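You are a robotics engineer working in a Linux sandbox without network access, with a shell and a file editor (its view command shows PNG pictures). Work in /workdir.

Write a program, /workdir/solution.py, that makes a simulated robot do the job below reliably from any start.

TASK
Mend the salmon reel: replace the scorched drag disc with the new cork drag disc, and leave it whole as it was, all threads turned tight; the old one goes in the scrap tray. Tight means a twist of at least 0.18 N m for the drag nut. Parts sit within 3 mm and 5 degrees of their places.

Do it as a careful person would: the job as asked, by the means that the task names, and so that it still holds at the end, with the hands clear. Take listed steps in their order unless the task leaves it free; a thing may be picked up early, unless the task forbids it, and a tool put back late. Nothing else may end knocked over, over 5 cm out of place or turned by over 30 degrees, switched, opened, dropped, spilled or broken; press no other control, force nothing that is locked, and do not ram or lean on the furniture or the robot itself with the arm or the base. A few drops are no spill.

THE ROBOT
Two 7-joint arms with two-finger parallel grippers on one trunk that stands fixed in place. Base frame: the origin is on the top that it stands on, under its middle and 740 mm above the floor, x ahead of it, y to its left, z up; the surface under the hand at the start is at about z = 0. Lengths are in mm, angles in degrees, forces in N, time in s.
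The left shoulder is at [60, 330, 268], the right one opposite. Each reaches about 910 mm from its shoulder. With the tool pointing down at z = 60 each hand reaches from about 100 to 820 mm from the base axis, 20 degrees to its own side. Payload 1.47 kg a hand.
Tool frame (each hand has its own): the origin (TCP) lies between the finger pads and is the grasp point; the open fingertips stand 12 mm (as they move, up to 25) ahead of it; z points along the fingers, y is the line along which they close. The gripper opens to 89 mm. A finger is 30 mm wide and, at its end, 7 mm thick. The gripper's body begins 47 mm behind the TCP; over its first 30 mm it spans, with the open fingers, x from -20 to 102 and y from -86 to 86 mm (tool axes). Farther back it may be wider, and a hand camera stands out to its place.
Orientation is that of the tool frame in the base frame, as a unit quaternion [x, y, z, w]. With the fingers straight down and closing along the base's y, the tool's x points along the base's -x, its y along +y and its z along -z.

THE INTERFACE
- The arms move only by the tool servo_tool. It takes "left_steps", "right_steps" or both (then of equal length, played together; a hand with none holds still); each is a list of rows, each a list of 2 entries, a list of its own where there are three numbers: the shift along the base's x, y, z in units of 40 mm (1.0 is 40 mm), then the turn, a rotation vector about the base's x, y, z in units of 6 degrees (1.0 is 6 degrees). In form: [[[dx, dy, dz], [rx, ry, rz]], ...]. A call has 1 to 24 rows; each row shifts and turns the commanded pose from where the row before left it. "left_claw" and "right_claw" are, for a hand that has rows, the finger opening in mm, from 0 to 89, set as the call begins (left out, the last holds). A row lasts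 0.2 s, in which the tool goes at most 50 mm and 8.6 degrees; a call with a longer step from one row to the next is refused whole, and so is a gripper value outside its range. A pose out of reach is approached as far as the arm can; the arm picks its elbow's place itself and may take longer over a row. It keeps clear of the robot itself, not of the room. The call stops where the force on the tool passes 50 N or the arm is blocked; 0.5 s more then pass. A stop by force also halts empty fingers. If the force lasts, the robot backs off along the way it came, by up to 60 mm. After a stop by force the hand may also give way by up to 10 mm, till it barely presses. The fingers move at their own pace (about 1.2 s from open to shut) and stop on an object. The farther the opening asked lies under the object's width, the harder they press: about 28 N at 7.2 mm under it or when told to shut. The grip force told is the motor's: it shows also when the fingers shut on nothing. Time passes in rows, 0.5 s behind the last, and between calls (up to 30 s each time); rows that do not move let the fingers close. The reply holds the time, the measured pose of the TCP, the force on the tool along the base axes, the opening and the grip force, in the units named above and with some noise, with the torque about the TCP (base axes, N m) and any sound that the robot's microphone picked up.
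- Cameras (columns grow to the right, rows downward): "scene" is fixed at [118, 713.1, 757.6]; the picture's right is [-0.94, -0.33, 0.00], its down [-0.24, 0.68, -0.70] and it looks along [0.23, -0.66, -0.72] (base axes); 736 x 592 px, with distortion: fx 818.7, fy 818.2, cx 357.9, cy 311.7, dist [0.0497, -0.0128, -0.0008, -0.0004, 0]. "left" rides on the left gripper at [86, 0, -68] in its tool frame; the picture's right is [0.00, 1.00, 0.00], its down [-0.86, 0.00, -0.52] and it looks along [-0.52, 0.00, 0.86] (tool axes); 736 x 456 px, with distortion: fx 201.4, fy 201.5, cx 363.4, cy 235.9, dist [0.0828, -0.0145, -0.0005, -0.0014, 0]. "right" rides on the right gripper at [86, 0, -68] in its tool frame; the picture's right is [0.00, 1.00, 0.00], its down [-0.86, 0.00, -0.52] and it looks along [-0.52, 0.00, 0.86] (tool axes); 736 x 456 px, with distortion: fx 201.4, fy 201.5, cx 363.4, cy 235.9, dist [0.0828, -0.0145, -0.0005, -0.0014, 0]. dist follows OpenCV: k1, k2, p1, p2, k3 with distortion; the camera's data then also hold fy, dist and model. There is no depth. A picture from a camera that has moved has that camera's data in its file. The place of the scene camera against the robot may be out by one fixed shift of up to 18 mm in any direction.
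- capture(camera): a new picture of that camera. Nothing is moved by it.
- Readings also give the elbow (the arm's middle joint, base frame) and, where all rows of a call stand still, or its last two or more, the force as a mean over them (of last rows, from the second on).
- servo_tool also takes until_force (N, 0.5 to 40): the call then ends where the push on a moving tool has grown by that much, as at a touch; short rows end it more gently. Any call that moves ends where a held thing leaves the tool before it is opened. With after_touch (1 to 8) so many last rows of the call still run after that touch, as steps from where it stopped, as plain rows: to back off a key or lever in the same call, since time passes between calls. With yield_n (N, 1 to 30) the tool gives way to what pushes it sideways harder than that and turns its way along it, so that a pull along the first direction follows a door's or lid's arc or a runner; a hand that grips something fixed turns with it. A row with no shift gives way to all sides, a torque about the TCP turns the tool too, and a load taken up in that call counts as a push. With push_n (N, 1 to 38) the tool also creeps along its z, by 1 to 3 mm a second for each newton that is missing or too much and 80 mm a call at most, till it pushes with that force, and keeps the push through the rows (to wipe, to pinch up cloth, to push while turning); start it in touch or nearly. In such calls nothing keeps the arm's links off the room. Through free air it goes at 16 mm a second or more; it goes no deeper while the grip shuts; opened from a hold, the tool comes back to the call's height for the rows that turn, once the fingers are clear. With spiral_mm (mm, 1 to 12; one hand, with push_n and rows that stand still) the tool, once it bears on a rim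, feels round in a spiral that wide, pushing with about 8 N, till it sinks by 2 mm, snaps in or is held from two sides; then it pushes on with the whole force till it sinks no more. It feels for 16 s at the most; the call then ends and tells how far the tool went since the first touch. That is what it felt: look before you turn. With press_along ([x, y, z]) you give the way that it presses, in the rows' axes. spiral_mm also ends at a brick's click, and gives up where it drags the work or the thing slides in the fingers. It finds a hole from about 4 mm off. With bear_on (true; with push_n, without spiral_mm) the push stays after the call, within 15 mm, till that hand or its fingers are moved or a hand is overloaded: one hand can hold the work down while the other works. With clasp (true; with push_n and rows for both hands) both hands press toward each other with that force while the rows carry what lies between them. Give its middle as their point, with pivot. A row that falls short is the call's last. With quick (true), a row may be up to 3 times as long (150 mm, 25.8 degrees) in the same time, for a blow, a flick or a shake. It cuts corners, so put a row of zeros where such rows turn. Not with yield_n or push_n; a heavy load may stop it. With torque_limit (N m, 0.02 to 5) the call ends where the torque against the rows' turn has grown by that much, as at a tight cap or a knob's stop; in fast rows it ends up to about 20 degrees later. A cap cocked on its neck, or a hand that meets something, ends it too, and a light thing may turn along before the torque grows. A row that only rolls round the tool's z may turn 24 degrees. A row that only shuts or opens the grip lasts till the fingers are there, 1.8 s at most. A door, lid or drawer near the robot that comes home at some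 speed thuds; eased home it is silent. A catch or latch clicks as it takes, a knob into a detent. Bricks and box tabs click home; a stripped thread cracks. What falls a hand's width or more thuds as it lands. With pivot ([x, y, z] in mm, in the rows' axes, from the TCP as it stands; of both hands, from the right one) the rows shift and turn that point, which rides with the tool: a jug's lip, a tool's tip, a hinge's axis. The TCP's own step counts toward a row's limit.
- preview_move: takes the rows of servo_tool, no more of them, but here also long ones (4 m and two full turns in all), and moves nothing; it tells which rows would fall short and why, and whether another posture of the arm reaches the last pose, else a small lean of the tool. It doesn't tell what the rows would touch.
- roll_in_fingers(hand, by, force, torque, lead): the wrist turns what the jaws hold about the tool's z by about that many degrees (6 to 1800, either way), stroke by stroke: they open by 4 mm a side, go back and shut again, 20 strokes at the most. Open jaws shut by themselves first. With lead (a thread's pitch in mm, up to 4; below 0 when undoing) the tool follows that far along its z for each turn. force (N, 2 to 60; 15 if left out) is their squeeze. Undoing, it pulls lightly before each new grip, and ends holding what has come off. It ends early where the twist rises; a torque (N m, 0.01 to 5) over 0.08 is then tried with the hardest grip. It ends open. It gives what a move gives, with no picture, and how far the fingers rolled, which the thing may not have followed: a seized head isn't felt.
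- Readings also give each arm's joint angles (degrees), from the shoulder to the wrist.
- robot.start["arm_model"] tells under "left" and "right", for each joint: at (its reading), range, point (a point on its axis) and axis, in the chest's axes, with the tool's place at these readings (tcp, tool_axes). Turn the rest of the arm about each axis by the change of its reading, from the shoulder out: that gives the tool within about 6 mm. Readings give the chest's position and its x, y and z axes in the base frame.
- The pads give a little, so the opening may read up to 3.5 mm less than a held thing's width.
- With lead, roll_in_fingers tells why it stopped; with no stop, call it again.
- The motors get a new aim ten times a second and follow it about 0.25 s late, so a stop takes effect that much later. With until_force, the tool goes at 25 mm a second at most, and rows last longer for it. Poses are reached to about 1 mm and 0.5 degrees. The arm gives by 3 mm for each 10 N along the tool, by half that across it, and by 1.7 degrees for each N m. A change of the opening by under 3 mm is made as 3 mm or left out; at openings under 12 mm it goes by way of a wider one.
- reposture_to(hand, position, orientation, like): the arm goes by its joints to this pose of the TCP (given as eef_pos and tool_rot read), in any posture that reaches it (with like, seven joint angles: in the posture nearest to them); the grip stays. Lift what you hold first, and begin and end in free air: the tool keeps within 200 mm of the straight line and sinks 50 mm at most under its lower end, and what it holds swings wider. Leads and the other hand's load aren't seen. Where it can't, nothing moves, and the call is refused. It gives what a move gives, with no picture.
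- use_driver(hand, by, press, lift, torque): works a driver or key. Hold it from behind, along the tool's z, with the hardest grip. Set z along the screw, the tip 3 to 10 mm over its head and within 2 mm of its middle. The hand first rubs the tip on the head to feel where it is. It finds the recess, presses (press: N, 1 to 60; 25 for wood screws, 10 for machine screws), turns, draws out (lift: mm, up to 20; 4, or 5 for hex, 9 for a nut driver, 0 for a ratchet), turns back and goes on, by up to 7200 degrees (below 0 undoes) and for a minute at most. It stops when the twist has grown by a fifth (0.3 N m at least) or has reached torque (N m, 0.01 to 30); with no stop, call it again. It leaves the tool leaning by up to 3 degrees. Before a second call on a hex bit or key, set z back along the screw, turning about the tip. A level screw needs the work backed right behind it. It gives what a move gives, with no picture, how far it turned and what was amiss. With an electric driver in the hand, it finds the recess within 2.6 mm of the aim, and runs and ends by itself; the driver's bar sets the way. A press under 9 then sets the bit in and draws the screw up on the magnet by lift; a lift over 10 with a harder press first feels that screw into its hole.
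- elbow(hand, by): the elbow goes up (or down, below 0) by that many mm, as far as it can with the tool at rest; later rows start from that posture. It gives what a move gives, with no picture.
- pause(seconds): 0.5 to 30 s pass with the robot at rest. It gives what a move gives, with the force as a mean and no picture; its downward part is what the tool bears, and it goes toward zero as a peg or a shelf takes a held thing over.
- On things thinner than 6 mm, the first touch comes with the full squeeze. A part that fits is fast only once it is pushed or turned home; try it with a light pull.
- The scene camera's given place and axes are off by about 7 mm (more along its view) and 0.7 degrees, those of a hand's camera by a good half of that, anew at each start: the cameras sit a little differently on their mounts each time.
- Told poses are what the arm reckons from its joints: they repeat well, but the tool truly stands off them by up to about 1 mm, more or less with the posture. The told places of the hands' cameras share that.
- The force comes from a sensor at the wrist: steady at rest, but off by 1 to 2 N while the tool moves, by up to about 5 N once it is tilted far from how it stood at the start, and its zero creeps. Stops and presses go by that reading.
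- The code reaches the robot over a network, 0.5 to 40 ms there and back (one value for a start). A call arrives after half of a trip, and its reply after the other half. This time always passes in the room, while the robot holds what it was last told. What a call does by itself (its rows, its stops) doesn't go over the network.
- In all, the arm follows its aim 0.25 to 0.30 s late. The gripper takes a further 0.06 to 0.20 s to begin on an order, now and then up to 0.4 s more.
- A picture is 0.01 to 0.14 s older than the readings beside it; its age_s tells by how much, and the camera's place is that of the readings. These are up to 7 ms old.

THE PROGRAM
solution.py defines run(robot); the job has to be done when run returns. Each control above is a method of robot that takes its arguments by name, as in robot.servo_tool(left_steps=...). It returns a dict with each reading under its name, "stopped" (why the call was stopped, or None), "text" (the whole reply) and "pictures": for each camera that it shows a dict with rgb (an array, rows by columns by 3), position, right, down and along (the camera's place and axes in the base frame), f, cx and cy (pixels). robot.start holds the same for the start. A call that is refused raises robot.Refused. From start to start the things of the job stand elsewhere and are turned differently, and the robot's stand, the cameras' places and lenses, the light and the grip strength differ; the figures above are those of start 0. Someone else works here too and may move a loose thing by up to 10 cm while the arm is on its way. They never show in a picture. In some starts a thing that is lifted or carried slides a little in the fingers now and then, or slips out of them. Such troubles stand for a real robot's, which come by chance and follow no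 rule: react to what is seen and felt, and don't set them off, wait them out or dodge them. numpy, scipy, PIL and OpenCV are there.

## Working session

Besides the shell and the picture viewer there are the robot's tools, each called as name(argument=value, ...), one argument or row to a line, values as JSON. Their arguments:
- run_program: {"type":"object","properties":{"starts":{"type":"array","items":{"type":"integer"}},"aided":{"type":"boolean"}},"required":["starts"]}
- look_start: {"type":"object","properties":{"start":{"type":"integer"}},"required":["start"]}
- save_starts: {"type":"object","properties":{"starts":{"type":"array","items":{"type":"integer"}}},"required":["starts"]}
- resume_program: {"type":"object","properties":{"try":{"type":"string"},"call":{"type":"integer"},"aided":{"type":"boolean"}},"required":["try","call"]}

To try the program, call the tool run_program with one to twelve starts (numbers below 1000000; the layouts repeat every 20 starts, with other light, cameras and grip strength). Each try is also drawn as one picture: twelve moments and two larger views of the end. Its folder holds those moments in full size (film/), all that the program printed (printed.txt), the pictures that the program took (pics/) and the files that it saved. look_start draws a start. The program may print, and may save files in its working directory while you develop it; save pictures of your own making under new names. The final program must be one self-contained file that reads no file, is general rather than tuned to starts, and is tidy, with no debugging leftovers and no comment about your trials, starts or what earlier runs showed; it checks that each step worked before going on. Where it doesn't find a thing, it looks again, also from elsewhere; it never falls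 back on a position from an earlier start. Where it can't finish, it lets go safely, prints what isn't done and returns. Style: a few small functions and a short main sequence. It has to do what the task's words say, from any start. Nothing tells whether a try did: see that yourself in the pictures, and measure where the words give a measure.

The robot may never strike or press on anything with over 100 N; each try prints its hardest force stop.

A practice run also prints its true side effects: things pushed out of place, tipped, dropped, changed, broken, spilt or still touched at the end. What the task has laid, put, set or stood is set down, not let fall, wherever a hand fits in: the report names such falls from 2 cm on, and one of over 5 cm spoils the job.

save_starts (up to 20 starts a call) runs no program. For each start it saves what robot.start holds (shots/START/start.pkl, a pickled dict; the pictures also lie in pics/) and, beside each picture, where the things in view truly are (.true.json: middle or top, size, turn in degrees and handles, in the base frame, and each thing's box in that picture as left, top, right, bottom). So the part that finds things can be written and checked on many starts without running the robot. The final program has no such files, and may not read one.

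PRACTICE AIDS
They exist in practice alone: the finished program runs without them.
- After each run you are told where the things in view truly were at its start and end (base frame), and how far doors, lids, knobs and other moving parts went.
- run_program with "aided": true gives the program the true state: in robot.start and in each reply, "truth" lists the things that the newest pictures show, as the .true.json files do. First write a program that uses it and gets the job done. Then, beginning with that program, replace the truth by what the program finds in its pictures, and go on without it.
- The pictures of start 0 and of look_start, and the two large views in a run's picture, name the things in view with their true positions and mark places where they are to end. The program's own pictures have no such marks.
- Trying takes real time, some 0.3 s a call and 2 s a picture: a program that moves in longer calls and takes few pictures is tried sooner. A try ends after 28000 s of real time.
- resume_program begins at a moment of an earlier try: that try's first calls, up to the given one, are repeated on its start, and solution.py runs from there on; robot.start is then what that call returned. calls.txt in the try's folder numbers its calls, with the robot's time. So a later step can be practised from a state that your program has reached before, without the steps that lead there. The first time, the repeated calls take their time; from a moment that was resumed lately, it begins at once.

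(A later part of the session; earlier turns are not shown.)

View /workdir/dev/a.png

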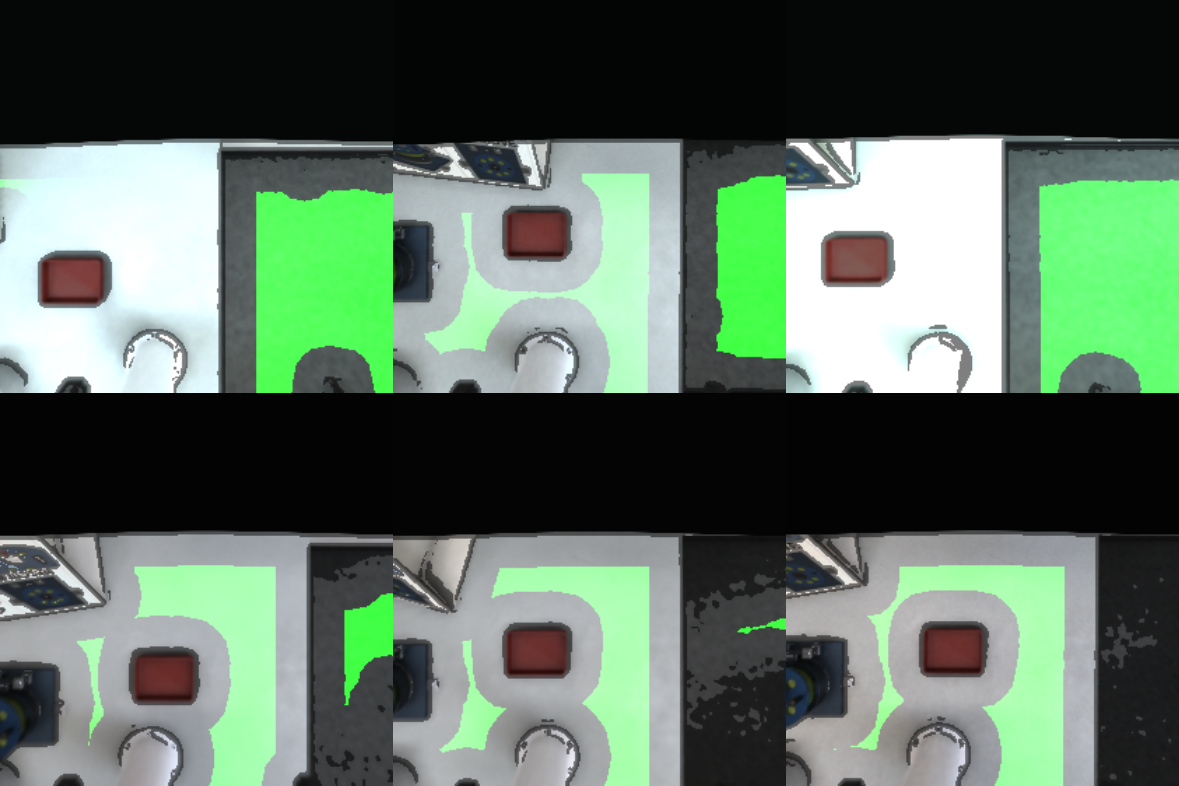

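```bash
cd /workdir; ls; ls dev runs | head -150; wc -l dev/main.py; cat dev/main.py
```

```text
dev
pics
runs
shots
solution.py
start0
dev:
a.png
b.png
b.sh
e1.py
e2.py
hook.py
k1.py
lay.py
ld.py
lib.py
m1.py
main.py
main_tug.py
mont.py
orth.py
sceneA.png
sceneB.png
show.py
t1.py
t2.py
t3.py
v0.py
v1.py
x1.py
x2.py
x3.py
x4.py

runs:
002_start0
003_start0
004_start0
005_start0
006_start0
007_start0
008_start0
009_start0
010_start0
011_start13
012_start13
013_start13
014_start11
015_start11
015_start4
016_start11
016_start2
016_start4
016_start7
017_start2
018_start11
018_start15
018_start19
018_start4
018_start7
018_start8
019_start15
020_start15
021_start15
022_start15
023_start15
024_start15
025_start0
025_start11
025_start13
025_start14
025_start4
025_start8
026_start15
027_start15
028_start15
029_start15
692 dev/main.py
"""Replace the scorched drag disc of a salmon reel.

The right hand takes the reel apart and puts it together; the left hand fits the
cork disc. Lengths are in mm, angles in degrees, places in the base frame.
"""
from dataclasses import dataclass

import cv2
import numpy as np
from scipy.optimize import least_squares
from scipy.spatial.transform import Rotation

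UP = np.array([0.0, 0.0, 1.0])
HIGH, LOW = 370.0, 165.0    # heights of an empty hand: over the leaflet, over the reel
SPINDLE_TOP = 101.0
HOLE_RING = 34.0            # radius of the ring of holes in the spool's face
REST_TOP = 13.0             # height of the rest on which the cork disc waits
ROLL_MIN, ROLL_MAX = -150.0, 25.0   # a stroke on the nut keeps the camera off the trunk
TIGHT = 0.30                # N m

# Features of a picture, as weights of log red, log green and log blue.
DARK, WARM, RED, YELLOW = (-1, 0, 0), (1, 0, -1), (1, -1, 0), (0, 1, -1)


class Trouble(Exception):
    """A step cannot be done."""


class Slipped(Exception):
    """The held part has left the fingers."""


@dataclass(eq=False)
class Part:
    """Heights count from the part's underside."""
    name: str
    width: float            # where the fingers take it
    seat: float             # how high its underside lies on the spindle (the nut: unscrewed)
    grip: float             # height of the fingertips on it
    face: float             # height of the mark by which it is seen
    slack: float = 10       # how much too high it may seem on its seat, having slid in the fingers
    carry: float = 36       # how high it is carried over the table


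NUT = Part("drag nut", 36, 96.5, 8, 17, slack=4.3)
COLLAR = Part("thrust collar", 22, 80, 1.5, 9, slack=6)
SPOOL = Part("spool", 28, 41, 28, 26)
NEW_DISC = Part("cork disc", 46, 32, -3, 9)
OLD_DISC = Part("scorched disc", 46, 32, -3, 9, carry=60)
TRAY = Part("scrap tray", 90, 0, 0, 18)
NUT_TOP = 112.0             # in the whole reel


# ---------------------------------------------------------------- geometry

def at(point, z):
    return np.array([point[0], point[1], z], float)


def unit(angle):
    angle = np.radians(angle)
    return np.stack([np.cos(angle), np.sin(angle), 0 * angle], -1)


def bearing(offset):
    return np.degrees(np.arctan2(offset[..., 1], offset[..., 0]))


def span(offset):
    return np.hypot(offset[..., 0], offset[..., 1])


def wrap(angle, period=360):
    return (angle + period / 2) % period - period / 2


def pointing(yaw, lean=0.0):
    """Fingers down, the camera towards `yaw`, the wrist leaning that way by `lean`."""
    return Rotation.from_euler("ZYX", [yaw, lean, 180], degrees=True)


def fingertip(opening):
    """How far the fingertips stand ahead of the tool's origin."""
    return np.sqrt(55**2 - (opening / 2 - 9)**2) - 30


# ------------------------------------------------------------------ seeing

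class View:
    """A hand camera's picture, its pose corrected by `mount` (shift, turn)."""

    def __init__(self, picture, mount):
        self.picture = picture
        axes = np.array([picture["right"], picture["down"], picture["along"]]).T
        self.origin = picture["position"] + axes @ mount[:3]
        self.axes = axes @ Rotation.from_rotvec(mount[3:], degrees=True).as_matrix()

    def pixels(self, points):
        lens = self.picture
        k1, k2, p1, p2, k3 = lens["dist"]
        local = (points - self.origin) @ self.axes
        x, y = (local[..., i] / np.maximum(local[..., 2], 1e-3) for i in (0, 1))
        r2 = np.minimum(x * x + y * y, 5)
        scale = 1 + k1 * r2 + k2 * r2**2 + k3 * r2**3
        u = x * scale + 2 * p1 * x * y + p2 * (r2 + 2 * x * x)
        v = y * scale + 2 * p2 * x * y + p1 * (r2 + 2 * y * y)
        return np.stack([lens["cx"] + lens["f"] * u, lens["cy"] + lens["fy"] * v], -1)

    def colours(self, points):
        """Log colours, less the table's, at a 2-D array of points; black outside the picture."""
        smooth = cv2.GaussianBlur(self.picture["rgb"].astype("f4"), (0, 0), 0.6)
        table = np.median(np.log(smooth[:300:4, ::4] + 8), axis=(0, 1))
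        seen = cv2.remap(smooth, self.pixels(points).astype("f4"), None, cv2.INTER_LINEAR)
        return np.log(seen + 8) - table

    def ring(self, centre, radius):
        return self.colours(centre + radius * unit(np.arange(0.0, 360, 10))[None])[0]

    def on_level(self, point, z):
        """Where the line of sight through `point` meets the height z."""
        ray = point - self.origin
        return self.origin + ray * (z - self.origin[2]) / ray[2]


def grid(centre, half, cell):
    steps = np.arange(-half, half + cell / 2, cell)
    return centre + np.stack(np.broadcast_arrays(steps[:, None], steps[None], 0.0), -1)


def blobs(view, centre, half, feature, size, contrast, roundness=0.5):
    """Middles of the patches, `size` across, that stand out in `feature`; the clearest first."""
    cell = max(size / 40, half / 350)
    points = grid(centre, half + size, cell)
    image = view.colours(points) @ np.array(feature, "f4")
    window = np.ones((int(1.5 * size / cell) | 1,) * 2, "u1")
    image = cv2.morphologyEx(image, cv2.MORPH_TOPHAT, window)
    _, labels, stats, _ = cv2.connectedComponentsWithStats((image > contrast).astype("u1"))
    nominal = np.pi * (size / cell / 2)**2
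    found = []
    for label in np.flatnonzero(stats[1:, 4] > 0.3 * nominal) + 1:
        left, top, width, height, _ = stats[label]
        box = np.s_[top:top + height, left:left + width]
        patch = np.where(labels[box] == label, image[box], 0)
        peak = np.percentile(patch[patch > 0], 60)
        outline = cv2.convexHull(cv2.findNonZero((patch > peak / 2).astype("u1")))
        inside = points[box][cv2.fillConvexPoly(np.zeros(patch.shape, "u1"), outline, 1) > 0]
        if 0.5 < len(inside) / nominal < 1.7:
            narrow, wide = np.linalg.eigvalsh(np.cov(inside[:, :2].T))
            if narrow > roundness * wide and span(inside.mean(0) - centre) < half * 1.42:
                found.append((peak, inside.mean(0)))
    return [middle for _, middle in sorted(found, key=lambda blob: -blob[0])]


def see_spool(view, centre, half):
    """The middle of the spool's face, the bearing of its knobs and its holes, or None."""
    holes = blobs(view, centre, half + HOLE_RING, YELLOW, 15, 0.45, 0.6)
    holes = np.array([p for p in holes if np.median(view.ring(p, 3) @ YELLOW) > 0.4]).reshape(-1, 3)
    best = holes[:0]
    for a in holes:
        for b in holes[abs(span(holes - a) - 26) < 4]:
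            guess = (a + b) / 2 + HOLE_RING * np.cos(np.pi / 8) * unit(bearing(b - a) + 90)
            on_ring = holes[abs(span(holes - guess) - HOLE_RING) < 5]
            if len(on_ring) > len(best):
                best, middle = on_ring, guess
    if len(best) < 4:
        return None
    for _ in range(8):
        angles = bearing(best - middle)
        turn = np.degrees(np.angle(np.exp(8j * np.radians(angles)).sum())) / 8
        slots = turn + 45 * np.round((angles - turn) / 45)
        middle = (best - HOLE_RING * unit(slots)).mean(0)
    if span(best - middle - HOLE_RING * unit(slots)).max() > 2.5:
        return None
    lines = turn + 45.0 * np.arange(4)
    yellow = view.colours(middle + HOLE_RING * unit(np.array([lines, lines + 180]))) @ YELLOW
    return middle, lines[yellow.max(0).argmin()], best


def see(view, part, centre, half):
    """Where the part's mark may be on the level of `centre`; the likeliest place first."""
    def warmth(point, radius):
        return np.percentile(view.ring(point, radius) @ WARM, 25)

    if part is SPOOL:
        return list(see_spool(view, centre, half) or [])[:1]
    if part is TRAY:
        return blobs(view, centre, half, RED, 115, 0.35, 0.3)
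    if part is NUT:
        return blobs(view, centre, half, DARK, 37, 0.4)
    bores = blobs(view, centre, half, DARK, 9, 0.22, 0.3)
    if part is COLLAR:
        return [p for p in bores if warmth(p, 7.5) > 0.3 > warmth(p, 18)]
    if part is NEW_DISC:
        return [p for p in bores if min(warmth(p, 10), warmth(p, 17)) > 0.35]
    return [p for p in bores if warmth(p, 10) < 0.4 and
            np.percentile(abs(view.ring(p, 18) - view.ring(p, 29)).max(-1), 25) > 0.15]


def bare_table(view):
    """Places on the table, and how much bare table there is all round each."""
    points = grid(at(view.origin, 0), 420, 3)
    image = cv2.GaussianBlur(view.colours(points), (0, 0), 1)
    edges = np.hypot(*np.gradient(image, axis=(0, 1))).max(-1) > 0.05
    bare = ~edges & (image[..., 1] > -0.9) & (np.ptp(image, axis=-1) < 0.2)
    room = 3 * cv2.distanceTransform(bare.astype("u1"), cv2.DIST_L2, 5)
    return points.reshape(-1, 3), room.ravel()


# ------------------------------------------------------------------ moving

class Arm:
    def __init__(self, robot, side):
        self.robot, self.side = robot, side
        self.sign = 1 if side == "left" else -1
        self.base = np.array([60.0, 330.0 * self.sign, 0.0])
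        self.mount = np.zeros(6)    # correction of the camera's pose
        self.reel = None            # the spindle's axis as this arm reckons it
        self.part = None            # what the fingers hold
        self.hold = None            # the middle of its underside, in the tool's frame
        self.read(robot.start)

    def read(self, reply):
        self.pos = np.array(reply[self.side + "_eef_pos"], float)
        self.rot = Rotation.from_quat(reply[self.side + "_tool_rot"])
        self.yaw, self.lean, _ = self.rot.as_euler("ZYX", degrees=True)
        self.twist = reply[self.side + "_torque"][2]
        self.opening = reply[self.side + "_grip_width"]
        self.joints = reply[self.side + "_joint angles"]
        if self.part and not self.stopped_by(self.part):
            self.part = None
            raise Slipped
        return reply.get("stopped")

    def stopped_by(self, part):
        return -4 < self.opening - part.width < 2.5

    def heading(self, point):
        return bearing(point - self.base)

    def roll(self):
        """How far the wrist is rolled from having the camera face outwards."""
        wrist = self.sign * self.joints[6]
        return wrist + wrap(self.yaw - self.heading(self.pos) - wrist)

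    def rows(self, shift=0 * UP, turn=0 * UP, step=40, swing=8, rest=0, claw=None, **options):
        """Shift and turn evenly; tells why it was stopped, if it was."""
        count = int(np.ceil(max(np.linalg.norm(shift) / step, np.linalg.norm(turn) / swing, 1)))
        rows = [[list(shift / count / 40), list(turn / count / 6)]] * count + [[[0] * 3] * 2] * rest
        if claw is not None:
            options[self.side + "_claw"] = float(claw)
        for first in range(0, len(rows), 24):
            options[self.side + "_steps"] = rows[first:first + 24]
            stopped = self.read(self.robot.servo_tool(**options))
            if stopped:
                return stopped
        return None

    def move(self, goal, rot=None, **options):
        """In a straight line through free air."""
        for near in 3, 6:
            turn = 0 * UP if rot is None else (rot * self.rot.inv()).as_rotvec(degrees=True)
            if self.rows(goal - self.pos, turn, **options):
                break
            if np.linalg.norm(goal - self.pos) < near:
                return
        raise Trouble(f"the {self.side} hand does not get to {goal.round()}")

    def feel(self, goal, force=3, step=2):
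        """Slowly to `goal` or to a touch; tells how far it fell short."""
        self.rows(goal - self.pos, step=step, until_force=force)
        return np.linalg.norm(goal - self.pos)

    def grip(self, opening):
        self.rows(claw=opening)

    def rise(self, z):
        if self.pos[2] < z - 5:
            self.move(at(self.pos, z))

    def lift_elbow(self):
        if abs(self.joints[2]) > 20:
            self.read(self.robot.elbow(hand=self.side, by=150))

    def follow(self, line, yaw, lean, bends=()):
        """Along a line, keeping off the arm's own base and the wrist off its stops."""
        last = len(line) - 1
        headings = self.heading(line)
        rolls = np.linspace(self.roll(), wrap(yaw - headings[-1]), len(line))
        leans = np.linspace(self.lean, lean, len(line))
        swept = abs(headings - headings[0])
        legs = int(swept[-1] // 45) + 1
        for i in sorted({*np.searchsorted(swept, swept[-1] * np.arange(1, legs) / legs), *bends, last}):
            reach = max(span(line[i] - self.base), 195 * (i < last))
            if abs(headings[i] + rolls[i] - self.heading(self.pos) - self.roll()) > 90:
                self.rows(turn=(rolls[i] - self.roll()) * UP, swing=20)
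            via = at(self.base + reach * unit(headings[i]), line[i, 2])
            self.move(via, pointing(headings[i] + rolls[i], leans[i]))
            if i not in bends:
                self.lift_elbow()

    def travel(self, goal, yaw, lean=0.0):
        """The empty hand: up, across and down."""
        self.rise(max(goal[2], LOW))
        self.follow(np.linspace(self.pos, at(goal, self.pos[2]), 101), yaw, lean)
        self.move(goal, pointing(yaw, lean))

    def carry(self, place, yaw, lean=0.0):
        """The held part: to above `place`, just clear of the reel and of what lies on the table."""
        line = np.linspace(self.pos, self.carried_to(place, pointing(yaw, lean)), 101)
        distance = span(line - self.reel)
        clear = np.interp(distance, [70, 145], [SPINDLE_TOP + 10, self.part.carry])
        line[:, 2] = clear - self.rot.apply(self.hold)[2]
        if line[0, 2] > self.pos[2] and self.feel(line[0], 15, 5) > 5:
            raise Trouble(f"the {self.part.name} is held fast")
        self.follow(line, yaw, lean, np.flatnonzero(np.diff(np.digitize(distance, [70, 145]))))

    def facing(self, point):
        """Yaw and lean with which the hand gets down to `point`, the camera clear of reel and robot."""
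        reach = span(point - self.base)
        if not 175 < reach < 660:
            return self.heading(point), np.degrees(np.arcsin((np.clip(reach, 215, 645) - reach) / 247))
        robot = np.array([self.base, self.base * [1, -1, 1], 0 * UP])
        for yaw in -self.sign * np.array([90.0, 135, 180, -90, 45, -45, 0]):
            camera = point + np.outer([35, 70, 102], unit(yaw))
< truncated lines 405-435 >
...    return False

    def carried_to(self, underside, rot=None):
        """Where the tool is when the held part's underside is at this place."""
        return underside - (self.rot if rot is None else rot).apply(self.hold)

    def set_down(self, place, margin=12):
        """Lower the held part till it bears, and let go unless something is under it."""
        goal = self.carried_to(place)
        self.feel(goal - 10 * UP)
        if self.pos[2] > goal[2] + 7.5:
            return False
        self.let_go(margin)
        return True

    def slide_on(self):
        """Bring the held part down over the spindle; tells whether it reached its seat."""
        entry, home = (self.carried_to(at(self.reel, z)) for z in (SPINDLE_TOP, self.part.seat))
        self.move(entry + 8 * UP)
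        for _ in range(3):      # it may catch on the spindle's tip and on the step under the thread
            self.feel(at(self.pos, home[2] - 8))
            caught = self.pos[2]
            if caught > home[2] + 2.3:
                wide = 5 if caught > entry[2] - 3 else 2
                self.rows(rest=1, push_n=8, spiral_mm=wide, press_along=[0, 0, -1])
            if self.pos[2] < home[2] + self.part.slack:
                return True
        return False


# ------------------------------------------------------------------ the job

class Job:
    def __init__(self, robot):
        self.robot = robot
        self.left, self.right = Arm(robot, "left"), Arm(robot, "right")
        self.place = {}     # where each thing was last known to be: the middle of its underside
        self.spots = []     # free places for the part in hand, the handiest first
        self.knobs = None   # bearing of the spool's knobs as last seen
        self.spool_yaw = 90.0   # yaw of the hand that holds the spool as it stood in the reel

    def stand_by(self, arm):
        arm.travel(np.array([320.0, 420.0 * arm.sign, HIGH]), 0)

    # Finding things

    def search(self, arm, part, level=0.0):
        """Look over the table until two lookouts agree on where the part is."""
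        seen = []
        for x, y in (270, 130), (290, 300), (250, 20), (330, 450), (250, 220), (250, -100):
            arm.travel(np.array([x, y * arm.sign, HIGH]), 0)
            found = see(arm.look(), part, at(arm.pos, level + part.face) - [30, 0, 0], 420)
            for point in found:
                if any(span(point - other) < 18 for other in seen):
                    self.place[part] = point - part.face * UP
                    return
            seen += found
        raise Trouble(f"the {part.name} is nowhere to be seen")

    def calibrate(self, arm):
        """Find the spindle's axis and the camera's true pose from the holes in the spool."""
        centre = at(self.place[SPOOL], SPOOL.seat + SPOOL.face)
        sights = []
        for roll, z in (60, 215), (145, 165), (60, 145), (-25, 165), (20, 200), (100, 200), (0, 180):
            arm.travel(at(centre, z), arm.heading(centre) + roll * arm.sign)
            view = arm.look()
            found = see_spool(view, centre, 40)
            if found:
                centre, self.knobs, holes = found
                sights.append((view, view.pixels(holes), bearing(holes - centre)))
            if len(sights) == 4:
                break
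        else:
            raise Trouble("the holes of the spool cannot be made out")

        def misfit(x):
            errors = [x[:3] / 20, x[3:6] / 2]
            for view, pixels, angles in sights:
                slots = self.knobs + 45 * np.round((angles - self.knobs) / 45) + x[8]
                holes = at(x[6:8], centre[2]) + HOLE_RING * unit(slots)
                errors.append((View(view.picture, x[:6]).pixels(holes) - pixels).ravel())
            return np.concatenate(errors)

        fit = least_squares(misfit, np.r_[arm.mount, centre[:2], 0], loss="soft_l1", f_scale=0.2)
        if np.median(abs(fit.fun)) > 0.5:
            raise Trouble("the views of the spool do not agree")
        arm.mount, arm.reel = fit.x[:6], at(fit.x[6:8], 0)
        self.knobs += fit.x[8]
        for part in NUT, COLLAR, SPOOL, OLD_DISC:
            self.place[part] = at(arm.reel, part.seat)

    def survey(self):
        left, right = self.left, self.right
        for arm in left, right:
            arm.rise(HIGH)
        self.stand_by(right)
        self.search(left, SPOOL, SPOOL.seat)
        self.calibrate(left)
        self.search(left, NEW_DISC, REST_TOP)
        self.stand_by(left)
        self.calibrate(right)
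        self.spool_yaw = self.knobs % 180
        self.search(right, TRAY)

    def find_room(self, arm, part):
        """Look for bare places beside the reel; the nearest is kept for the spool."""
        arm.travel(np.array([280, arm.reel[1] + 230 * arm.sign, HIGH]), 0)
        points, room = bare_table(arm.look())
        reach, aside = span(points - arm.base), (points[:, 1] - arm.reel[1]) * arm.sign
        handy = (reach > 190) & (reach < 520) & (aside > 140) & (points[:, 0] > 160)
        order = np.argsort(span(points - arm.reel))
        self.spots = points[order][(handy & (room > 66))[order]]
        if part is not SPOOL and len(self.spots):
            self.spots = self.spots[span(self.spots - self.spots[0]) > 110]

    def locate(self, arm, part):
        """Look at a loose part from two heights and end above it; tells whether it is there."""
        sights = []
        for z in 200, 90:
            mark = self.place[part] + part.face * UP
            yaw, lean = arm.facing(mark)
            above = mark + z * UP - 24 * pointing(yaw, lean).apply(UP) * [1, 1, 0]
            above[2] = max(above[2], 140 * (span(mark - arm.reel) < 130))
            if not sights or span(above - arm.pos) > 25:
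                arm.travel(at(above, max(above[2], LOW)), yaw, lean)
            arm.move(above, pointing(yaw, lean), claw=70)
            view = arm.look()
            found = see(view, part, mark, 25 if sights else 130)
            if not found:
                return False
            sights.append((view, min(found, key=lambda point: span(point - mark))))
            self.place[part] = sights[-1][1] - part.face * UP
        (far, a), (near, b) = sights
        levels = np.arange(0.0, 70)
        gaps = np.array([span(far.on_level(a, z) - near.on_level(b, z)) for z in levels + part.face])
        likely = (levels == 0) | ((levels == REST_TOP) & (part is NEW_DISC))
        mark = near.on_level(b, levels[np.argmin(gaps - 1.3 * likely)] + part.face)
        self.place[part] = mark - part.face * UP
        if part is SPOOL:
            self.knobs = (see_spool(near, mark, 12) or (mark, self.knobs))[1]
        return gaps.min() < 4

    # Handling parts

    def take_from_spindle(self, arm, part):
        if part is NUT:
            return self.unscrew()
        arm.travel(at(arm.reel, LOW), self.spool_yaw if part is SPOOL else -90 * arm.sign)
        return arm.take(part, at(arm.reel, part.seat))

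    def pick_up(self, arm, part):
        """Grip the part, on the spindle or wherever it lies."""
        if span(self.place[part] - arm.reel) < 8:
            if self.take_from_spindle(arm, part):
                return
            self.place[part] = at(arm.reel, 0)
        for _ in range(5):
            if not self.locate(arm, part):
                self.search(arm, part)
                continue
            if part is SPOOL and abs(arm.lean) < 2:     # the fingers go down between its knobs
                arm.rows(turn=wrap(self.knobs - arm.yaw, 180) * UP, swing=20)
            if arm.take(part, self.place[part]):
                return
        raise Trouble(f"the {part.name} cannot be picked up")

    def bring(self, arm, part, deliver):
        """Pick the part up and deliver it; begin afresh if that fails or the part slips."""
        for _ in range(6):
            try:
                self.pick_up(arm, part)
                if deliver(arm):
                    return
            except Slipped:
                print(f"The {part.name} has slipped out of the fingers.")
                self.place[part] = at(arm.pos, 0)
        raise Trouble(f"the {part.name} does not get to its place")

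    def put_aside(self, arm, dwell=0):
        """Set the held part down on a bare place, first holding it just lifted for `dwell` seconds."""
        part, spots = arm.part, self.spots
        while len(spots):
            if dwell:
                arm.feel(arm.pos + 12 * UP, 15)
                for _ in range(dwell // 30):
                    arm.read(self.robot.pause(seconds=30))
            arm.carry(spots[0], *arm.facing(spots[0]))
            if arm.set_down(spots[0]):
                self.place[part] = spots[0]
                return True
            spots = spots[span(spots - spots[0]) > 110]
        raise Trouble(f"there is no room to put the {part.name} aside")

    def fit(self, arm):
        """Bring the held part onto the spindle, or else put it back; tells whether it is on."""
        part = arm.part
        yaw = {NUT: arm.heading(arm.reel) + ROLL_MAX, SPOOL: self.spool_yaw}.get(part, -90 * arm.sign)
        self.spots = np.array([self.place[part]])
        arm.carry(arm.reel, yaw, arm.lean)
        if not arm.slide_on():
            return not self.put_aside(arm)
        self.place[part] = at(arm.reel, part.seat)
        if part is NUT:
            return self.screw_down()
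        arm.let_go()
        return True

    def scrap(self, arm):
        """Set the held disc down in the tray; tells whether it is seen there afterwards."""
        for z in 115, 230, 230, 230:
            tray = self.place[TRAY]
            yaw, lean = arm.facing(tray)
            arm.carry(tray - 40 * unit(yaw) * (lean == 0), yaw, lean)
            arm.rise(z)
            found = see(arm.look(), TRAY, at(tray, TRAY.face), 130)
            if found:
                self.place[TRAY] = at(found[0], 0)
                if span(found[0] - tray) < 20:
                    break
        else:
            raise Trouble("the scrap tray cannot be made out")
        floor = self.place[OLD_DISC] = at(self.place[TRAY], 4)
        arm.carry(floor, yaw, lean)
        if not arm.set_down(floor, 6):
            raise Trouble("the scorched disc does not go into the tray")
        arm.rise(LOW)
        view = arm.look()
        return bool(see(view, TRAY, at(floor, TRAY.face), 15) and see(view, OLD_DISC, floor + 9 * UP, 20))

    # The nut

    def regrip_nut(self, roll):
        """Open, wind the wrist back to `roll` and close again; tells whether the nut is there."""
        arm = self.right
        arm.part = None
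        arm.grip(NUT.width + 14)
        arm.rows(turn=(roll - arm.roll()) * UP, swing=23.5)
        arm.lift_elbow()
        arm.move(at(arm.reel, NUT_TOP - 11 + fingertip(NUT.width)), pointing(arm.heading(arm.reel) + roll))
        return arm.close_on(NUT, at(arm.reel, NUT.seat))

    def unscrew(self):
        """Turn the nut until a light pull lifts it; tells whether the hand has it."""
        arm = self.right
        arm.travel(at(arm.reel, LOW), arm.heading(arm.reel) + ROLL_MIN)
        arm.move(at(arm.reel, 148), claw=NUT.width + 16)
        if arm.feel(at(arm.reel, 126), 4, 3) > 4:
            return False
        for _ in range(24):
            if not self.regrip_nut(ROLL_MIN):
                return False
            start = arm.pos[2]
            arm.rows(turn=(ROLL_MAX - ROLL_MIN) * UP, swing=23.5, push_n=4, press_along=[0, 0, 1])
            if arm.pos[2] > start + 2.2 and arm.feel(at(arm.pos, max(arm.pos[2] + 7, start + 14)), 7, 1.5) < 3:
                return True
        raise Trouble("the drag nut does not come off")

    def screw_down(self):
        """Run the held nut down and pull it tight; tells whether it got tight."""
        arm = self.right
        for _ in range(32):
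            if arm.roll() < ROLL_MIN + 30 and not self.regrip_nut(ROLL_MAX):
                return False
            axis = list(at(arm.reel, arm.pos[2]) - arm.pos)
            if arm.rows(turn=(ROLL_MIN - arm.roll()) * UP, pivot=axis, push_n=4, torque_limit=0.1):
                for step in range(10):
                    arm.rows(turn=-2.5 * UP, rest=3)
                    if arm.twist > TIGHT:
                        arm.let_go(14)
                        return True
                    if step > 2 and arm.twist < 0.07:
                        break
        arm.let_go(14)
        return False

    def nut_top(self):
        """Feel how high the nut stands."""
        arm = self.right
        arm.move(at(arm.reel, LOW - 10))
        arm.grip(14)
        arm.feel(at(arm.reel, 128), 3, 1.5)
        return arm.pos[2] - fingertip(14)

    # The steps

    def take_off(self, part, dwell=0):
        self.find_room(self.right, part)
        self.bring(self.right, part, lambda arm: self.put_aside(arm, dwell))

    def fit_cork_disc(self):
        arm = self.left
        self.stand_by(self.right)
        self.bring(arm, NEW_DISC, self.fit)
        arm.travel(at(arm.reel, LOW), -90)
        if np.median(arm.look().ring(at(arm.reel, NEW_DISC.seat + NEW_DISC.face), 17) @ WARM) < 0.35:
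            raise Trouble("the cork face is not to be seen on the spindle")
        self.stand_by(arm)

    def tighten_nut(self):
        self.bring(self.right, NUT, self.fit)
        if abs(self.nut_top() - NUT_TOP) > 2.5:
            raise Trouble("the drag nut is tight but not at its place")

    def withdraw(self):
        """Set down whatever is still held, and take the hands clear."""
        for arm in self.left, self.right:
            try:
                if arm.part:
                    arm.feel(at(arm.pos, 15))
                    arm.let_go()
                arm.rise(260)
            except (Trouble, Slipped, self.robot.Refused) as trouble:
                print(f"The {arm.side} hand is not clear: {trouble!r}")


def run(robot):
    job = Job(robot)
    steps = [
        ("find the reel, the cork disc and the tray", job.survey),
        ("take off the drag nut", lambda: job.take_off(NUT)),
        ("take off the thrust collar", lambda: job.take_off(COLLAR)),
        # The old disc clings to the spool; held just off its seat, the spool lets it sink back.
        ("take off the spool", lambda: job.take_off(SPOOL, dwell=90)),
        ("put the scorched disc in the tray", lambda: job.bring(job.right, OLD_DISC, job.scrap)),
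        ("fit the cork disc", job.fit_cork_disc),
        ("put back the spool", lambda: job.bring(job.right, SPOOL, job.fit)),
        ("put back the thrust collar", lambda: job.bring(job.right, COLLAR, job.fit)),
        ("screw the drag nut tight", job.tighten_nut),
    ]
    for done, (_, step) in enumerate(steps):
        try:
            step()
        except (Trouble, robot.Refused) as trouble:
            print(f"Stopped: {trouble}. Not done: {'; '.join(name for name, _ in steps[done:])}.")
            break
    else:
        print("The reel is mended.")
    job.withdraw()
```

```bash
cd /workdir; cat dev/hook.py; cat dev/b.sh; cat dev/ld.py; cat dev/t3.py; cat dev/show.py
```

```text
# ===== development hook =====
import pickle, sys, traceback
np.set_printoptions(suppress=True, precision=1, linewidth=250)
_run = run
_print = print
_log = []
def print(*a):
    if not _log: _log.append(open('log.txt', 'w'))
    _print(*a, file=_log[0], flush=True)
    if str(a[0]).startswith(('Stopped', 'The ', 'REFUSED', '!!')): _print(*a)
class Proxy:
    def __init__(s, robot):
        s.r = robot; s.start = robot.start; s.Refused = robot.Refused; s.n = 0; s.T = {}
    def __getattr__(s, name):
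        def call(**kw):
            f = sys._getframe(1); names = []
            while f and f.f_code.co_name != 'run':
                if f.f_code.co_name not in ('rows', '<lambda>'): names.append(f.f_code.co_name)
                f = f.f_back
            tag = '/'.join(names[::-1][-3:])
            try: rep = getattr(s.r, name)(**kw)
            except s.Refused as e:
                print('REFUSED', tag, name, kw, e); raise
            s.n += 1
            side = kw.get('hand') or kw.get('camera') or ('left' if 'left_steps' in kw else 'right')
            if name == 'capture':
                p = dict(rep['pictures'][side]); p['rgb'] = cv2.imencode('.png', p['rgb'])[1]
                arm = getattr(s.job, side, None)
                pickle.dump({'pic': p, 'truth': rep.get('truth'), 'mount': arm and arm.mount, 'pos': arm and arm.pos, 'rot': arm and arm.rot.as_quat()}, open(f"{s.n:03d}_{side[0]}_{names[::-1][-2] if len(names)>1 else ''}.pkl", 'wb'))
                held = ''
                if arm and arm.part:
                    H = {'drag nut': 11.5, 'thrust collar': 4.5, 'spool': 23.5, 'cork disc': 4.5, 'scorched disc': 4.5}[arm.part.name]
                    for t in rep.get('truth') or []:
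                        if 'centre' in t and t['name'].replace('drag disc', 'disc').replace('reel ', '') == arm.part.name:
                            held = f" HELD {arm.part.name} off {arm.rot.inv().apply(np.array(t['centre']) - H * UP - arm.pos) - arm.hold} tilt {t['tilt']} w {arm.opening}"
                print(f'{s.n:3d} PIC {tag}{held}')
            else:
                e = Rotation.from_quat(rep[side + '_tool_rot']).as_euler('ZYX', degrees=True)
                st = (rep['stopped'] or '').split('): ')[-1][:40]
                print(f"{s.n:3d} {rep['time']:5.0f} {side[0]} {tag:34s} {np.array(rep[side+'_eef_pos'])} e{e[:2]} f{np.array(rep[side+'_wrist_force'])} t{rep[side+'_torque'][2]} w{rep[side+'_grip_width']} j{np.round(rep[side+'_joint angles']).astype(int).tolist()} {st}")
                for l in rep['text'].split('\n'):
                    if l and not l.startswith(('left_', 'right_', 'chest', 'time', 'stopped')) and 'joints allow' not in l: print('      >', l[:250])
            for t in rep.get('truth') or []:
                if 'centre' in t and name == 'capture':
                    c = np.r_[t['centre'], t['tilt']]
                    if t['name'] not in s.T or np.abs(s.T[t['name']] - c).max() > 1.5:
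                        print('      TRUTH', t['name'], c[:3], 'yaw', t['yaw'], 'tilt', t['tilt']); s.T[t['name']] = c
            return rep
        return call
def _watch(cls, name, show):
    old = getattr(cls, name)
    def new(self, *a, **k):
        r = old(self, *a, **k); print('   ==', name, show(self, r, *a)); return r
    setattr(cls, name, new)
_watch(Job, 'calibrate', lambda j, r, arm: (arm.mount.round(2).tolist(), arm.reel.round(2).tolist(), j.knobs))
_watch(Job, 'search', lambda j, r, arm, p, *a: (p.name, j.place.get(p)))
_watch(Job, 'locate', lambda j, r, arm, p: (p.name, r, j.place.get(p)))
_watch(Job, 'find_room', lambda j, r, arm, p: (p.name, len(j.spots), j.spots[:1] - arm.reel))
_watch(Arm, 'slide_on', lambda arm, r: (arm.part.name, r, (arm.pos + arm.rot.apply(arm.hold) - at(arm.reel, arm.part.seat))))
_watch(Job, 'nut_top', lambda j, r: r)
_watch(Job, 'scrap', lambda j, r, arm: (r, j.place[TRAY]))
_init = Job.__init__
def _init2(self, robot): _init(self, robot); robot.job = self
Job.__init__ = _init2
_carry = Arm.carry
def _carry2(self, *a, **k):
    _carry(self, *a, **k)
    self.robot.capture(camera=self.side)
if HELD_PICS: Arm.carry = _carry2
def _pause(s, seconds):
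    F = []
    for k in range(int(seconds // 3)):
        rep = s.r.pause(seconds=3); F.append(rep['right_wrist_force'][2]); s.n += 1
    print('   == pause', F, rep['right_grip_width'])
    return rep
Proxy.pause = _pause
def run(robot):
    try: _run(Proxy(robot))
    except Exception:
        print('!! ' + traceback.format_exc())
#!/bin/sh
# build: main + hook (+ extra)
cd /workdir; (cat dev/main.py; echo "HELD_PICS = ${HELD:-1}"; cat dev/hook.py $1) > solution.py; python3 -c "import ast;ast.parse(open('/workdir/solution.py').read())"
import sys, pickle, glob, cv2, numpy as np, importlib.util
spec = importlib.util.spec_from_file_location('M', '/workdir/dev/main.py'); M = importlib.util.module_from_spec(spec); sys.modules['M']=M; spec.loader.exec_module(M)
np.set_printoptions(suppress=True, precision=1, linewidth=200)
def load(f, mount=None):
    d = pickle.load(open(f, 'rb')); p = dict(d['pic'])
    if p['rgb'].ndim != 3: p['rgb'] = cv2.imdecode(p['rgb'], 1)
    m = d.get('mount') if mount is None else mount
    d['view'] = M.View(p, np.zeros(6) if m is None else m)
    d['T'] = {t['name']: t for t in d.get('truth') or [] if 'centre' in t}
    return d
def top(view, c, half, cell, gam=0.6):
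    im = (np.exp(view.colours(M.grid(np.array(c, float), half, cell))) - 8).clip(0, 255)
    return (255 * (im[::-1, ::-1, ::-1] / 255) ** gam).astype('u1').copy()
from ld import *
# spool detector on all saved spool pictures, and bare table maps
n=bad=0
for f in sorted(glob.glob('/workdir/runs/01[68]_*/*.pkl')):
    if not any(k in f for k in ('calibrate','locate','l_search')): continue
    d=load(f); v=d['view']; t=d['T'].get('reel spool')
    if not t or t['tilt']>3 or M.span(np.array(t['centre'])-d['pos'])>(300 if 'search' in f else 45): continue
    c=M.at(t['centre'],t['foot_top_z'][0]+26)
    r=M.see_spool(v,c,40); n+=1
    if r is None or abs(M.wrap(r[1]-t['yaw'],180))>4 or M.span(r[0]-c)>(15 if 'search' in f else 7): bad+=1; print(f[14:], r and (r[0]-c, round(r[1]), len(r[2])), t['yaw'])
print(n,bad)
ims=[]
for f in sorted(glob.glob('/workdir/runs/018_*/*r_find_room.pkl')):
    d=load(f); v=d['view']; p,room=M.bare_table(v); k=int(len(room)**.5); room=room.reshape(k,k)[::-1,::-1]
    im=(np.exp(v.colours(p.reshape(k,k,3)))*150).clip(0,255)[::-1,::-1,::-1].astype('u1').copy()
    im[room==0]//=2; im[room>66,1]=255; ims.append(cv2.resize(im,None,fx=1.4,fy=1.4))
cv2.imwrite('a.png',np.vstack([np.hstack(ims[:3]),np.hstack(ims[3:6])]))
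import sys, pickle, cv2, numpy as np
# show.py out cols scale crop|- gamma files   (png-encoded or raw pkls)
out, cols, sc, crop, gam = sys.argv[1], int(sys.argv[2]), float(sys.argv[3]), sys.argv[4], float(sys.argv[5])
ims=[]
for f in sys.argv[6:]:
    if f.endswith('.pkl'):
        r=pickle.load(open(f,'rb'))['pic']['rgb']
        im = r if r.ndim==3 else cv2.imdecode(r,1)
        im=im[...,::-1].copy()
    else: im=cv2.imread(f)
    if crop!='-':
        a,b,c,d=map(int,crop.split(',')); im=im[b:d,a:c]
    im=(255*(im/255.)**gam).astype('u1')
    im=cv2.resize(im,None,fx=sc,fy=sc,interpolation=cv2.INTER_CUBIC)
    cv2.putText(im,'/'.join(f.split('/')[-2:])[-40:],(4,14),0,0.45,(0,255,255),1)
    ims.append(im)
while len(ims)%cols: ims.append(np.zeros_like(ims[0]))
cv2.imwrite(out,np.vstack([np.hstack(ims[i:i+cols]) for i in range(0,len(ims),cols)]))
```

```bash
cd /workdir; sed -n 298,345p dev/main.py; grep -n "def see_spool" -A32 dev/main_tug.py; grep -n "def colours" -A10 dev/main_tug.py; grep -n "def bare_table" -A16 dev/main_tug.py
```

```text
            if i not in bends:
                self.lift_elbow()

    def travel(self, goal, yaw, lean=0.0):
        """The empty hand: up, across and down."""
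        self.rise(max(goal[2], LOW))
        self.follow(np.linspace(self.pos, at(goal, self.pos[2]), 101), yaw, lean)
        self.move(goal, pointing(yaw, lean))

    def carry(self, place, yaw, lean=0.0):
        """The held part: to above `place`, just clear of the reel and of what lies on the table."""
        line = np.linspace(self.pos, self.carried_to(place, pointing(yaw, lean)), 101)
        distance = span(line - self.reel)
        clear = np.interp(distance, [70, 145], [SPINDLE_TOP + 10, self.part.carry])
        line[:, 2] = clear - self.rot.apply(self.hold)[2]
        if line[0, 2] > self.pos[2] and self.feel(line[0], 15, 5) > 5:
            raise Trouble(f"the {self.part.name} is held fast")
        self.follow(line, yaw, lean, np.flatnonzero(np.diff(np.digitize(distance, [70, 145]))))

    def facing(self, point):
        """Yaw and lean with which the hand gets down to `point`, the camera clear of reel and robot."""
        reach = span(point - self.base)
        if not 175 < reach < 660:
            return self.heading(point), np.degrees(np.arcsin((np.clip(reach, 215, 645) - reach) / 247))
        robot = np.array([self.base, self.base * [1, -1, 1], 0 * UP])
        for yaw in -self.sign * np.array([90.0, 135, 180, -90, 45, -45, 0]):
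            camera = point + np.outer([35, 70, 102], unit(yaw))
            if (span(camera - self.reel).min() > min(65, span(point - self.reel))
                    and span(camera[-1] - robot).min() > 150 and abs(wrap(yaw - self.heading(point))) < 165):
                break
        return yaw, 0.0

    def look(self):
        self.rows(rest=1)
        return View(self.robot.capture(camera=self.side)["pictures"][self.side], self.mount)

    def close_on(self, part, underside):
        self.grip(part.width - 12)
        if self.stopped_by(part):
            self.part, self.hold = part, self.rot.inv().apply(underside - self.pos)
        return self.part is part

    def let_go(self, margin=12):
        width, self.part = self.part.width, None
        self.grip(width + margin)

    def take(self, part, underside):
        """From straight above, turned as the hand is; tells whether it has the part."""
145:def see_spool(view, centre, half):
146-    """The middle of the spool's face, the bearing of its knobs and its holes, or None."""
147-    holes = np.array(blobs(view, centre, half + HOLE_RING, YELLOW, 15, 0.45, 0.6)).reshape(-1, 3)
148-    best = holes[:0]
149-    for a in holes:
150-        for b in holes[abs(span(holes - a) - 26) < 4]:
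151-            guess = (a + b) / 2 + HOLE_RING * np.cos(np.pi / 8) * unit(bearing(b - a) + 90)
152-            on_ring = holes[abs(span(holes - guess) - HOLE_RING) < 5]
153-            if len(on_ring) > len(best):
154-                best, middle = on_ring, guess
155-    if len(best) < 4:
156-        return None
157-    for _ in range(8):
158-        angles = bearing(best - middle)
159-        turn = np.degrees(np.angle(np.exp(8j * np.radians(angles)).sum())) / 8
160-        slots = turn + 45 * np.round((angles - turn) / 45)
161-        middle = (best - HOLE_RING * unit(slots)).mean(0)
162-    if span(best - middle - HOLE_RING * unit(slots)).max() > 2.5:
163-        return None
164-    lines = turn + 45.0 * np.arange(4)
165-    ends = view.colours(middle + 43 * unit(np.array([lines, lines + 180])))
166-    knobs = lines[ends[..., 2].max(0).argmin()]
167-    return middle, knobs, best
168-
169-
170-def see(view, part, centre, half):
171-    """Where the part's mark may be on the level of `centre`; the likeliest place first."""
172-    def warmth(point, radius):
173-        return np.percentile((view.ring(point, radius) - table) @ WARM, 25)
174-
175-    if part is SPOOL:
176-        return list(see_spool(view, centre, half) or [])[:1]
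177-    if part is TRAY:
102:    def colours(self, points):
103-        """Log colours at a two-dimensional array of points; black outside the picture."""
104-        smooth = cv2.GaussianBlur(self.picture["rgb"].astype("f4"), (0, 0), 0.6)
105-        return np.log(cv2.remap(smooth, self.pixels(points).astype("f4"), None, cv2.INTER_LINEAR) + 8)
106-
107-    def ring(self, centre, radius):
108-        return self.colours(centre + radius * unit(np.arange(0.0, 360, 10))[None])[0]
109-
110-    def on_level(self, point, z):
111-        """Where the line of sight through `point` meets the height z."""
112-        ray = point - self.origin
```

```bash
cd /workdir/dev; python3 t3.py 2>&1 | tail -50
```

```text
016_start11/011_l_search.pkl None -90.0
016_start11/015_l_search.pkl None -90.0
016_start11/020_l_calibrate.pkl None -90.0
016_start11/025_l_calibrate.pkl None -90.0
016_start11/029_l_calibrate.pkl None -90.0
016_start11/035_l_calibrate.pkl None -90.0
016_start11/045_l_calibrate.pkl None -90.0
016_start11/057_r_calibrate.pkl None -90.0
016_start2/011_l_search.pkl None -90.0
016_start2/015_l_search.pkl None -90.0
016_start2/020_l_search.pkl None -90.0
016_start2/031_l_search.pkl None -90.0
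016_start4/056_r_calibrate.pkl None -90.0
016_start7/011_l_search.pkl None -90.0
016_start7/021_l_search.pkl None -90.0
016_start7/033_l_calibrate.pkl None -90.0
016_start7/038_l_calibrate.pkl None -90.0
016_start7/042_l_calibrate.pkl None -90.0
018_start11/011_l_search.pkl None -90.0
018_start11/015_l_search.pkl None -90.0
018_start11/020_l_calibrate.pkl None -90.0
018_start11/025_l_calibrate.pkl None -90.0
018_start11/029_l_calibrate.pkl None -90.0
018_start11/035_l_calibrate.pkl None -90.0
018_start11/045_l_calibrate.pkl None -90.0
018_start11/057_r_calibrate.pkl None -90.0
018_start15/011_l_search.pkl None -90.0
018_start15/020_l_search.pkl None -90.0
018_start15/031_l_search.pkl None -90.0
018_start15/046_l_calibrate.pkl None -90.0
018_start15/075_r_calibrate.pkl None -90.0
018_start19/011_l_search.pkl None -90.0
018_start19/015_l_search.pkl None -90.0
018_start19/025_l_calibrate.pkl None -90.0
018_start19/052_r_calibrate.pkl None -90.0
018_start4/056_r_calibrate.pkl None -90.0
018_start7/011_l_search.pkl None -90.0
018_start7/021_l_search.pkl None -90.0
018_start7/038_l_calibrate.pkl None -90.0
018_start7/042_l_calibrate.pkl None -90.0
018_start7/058_r_calibrate.pkl None -90.0
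145 41
```

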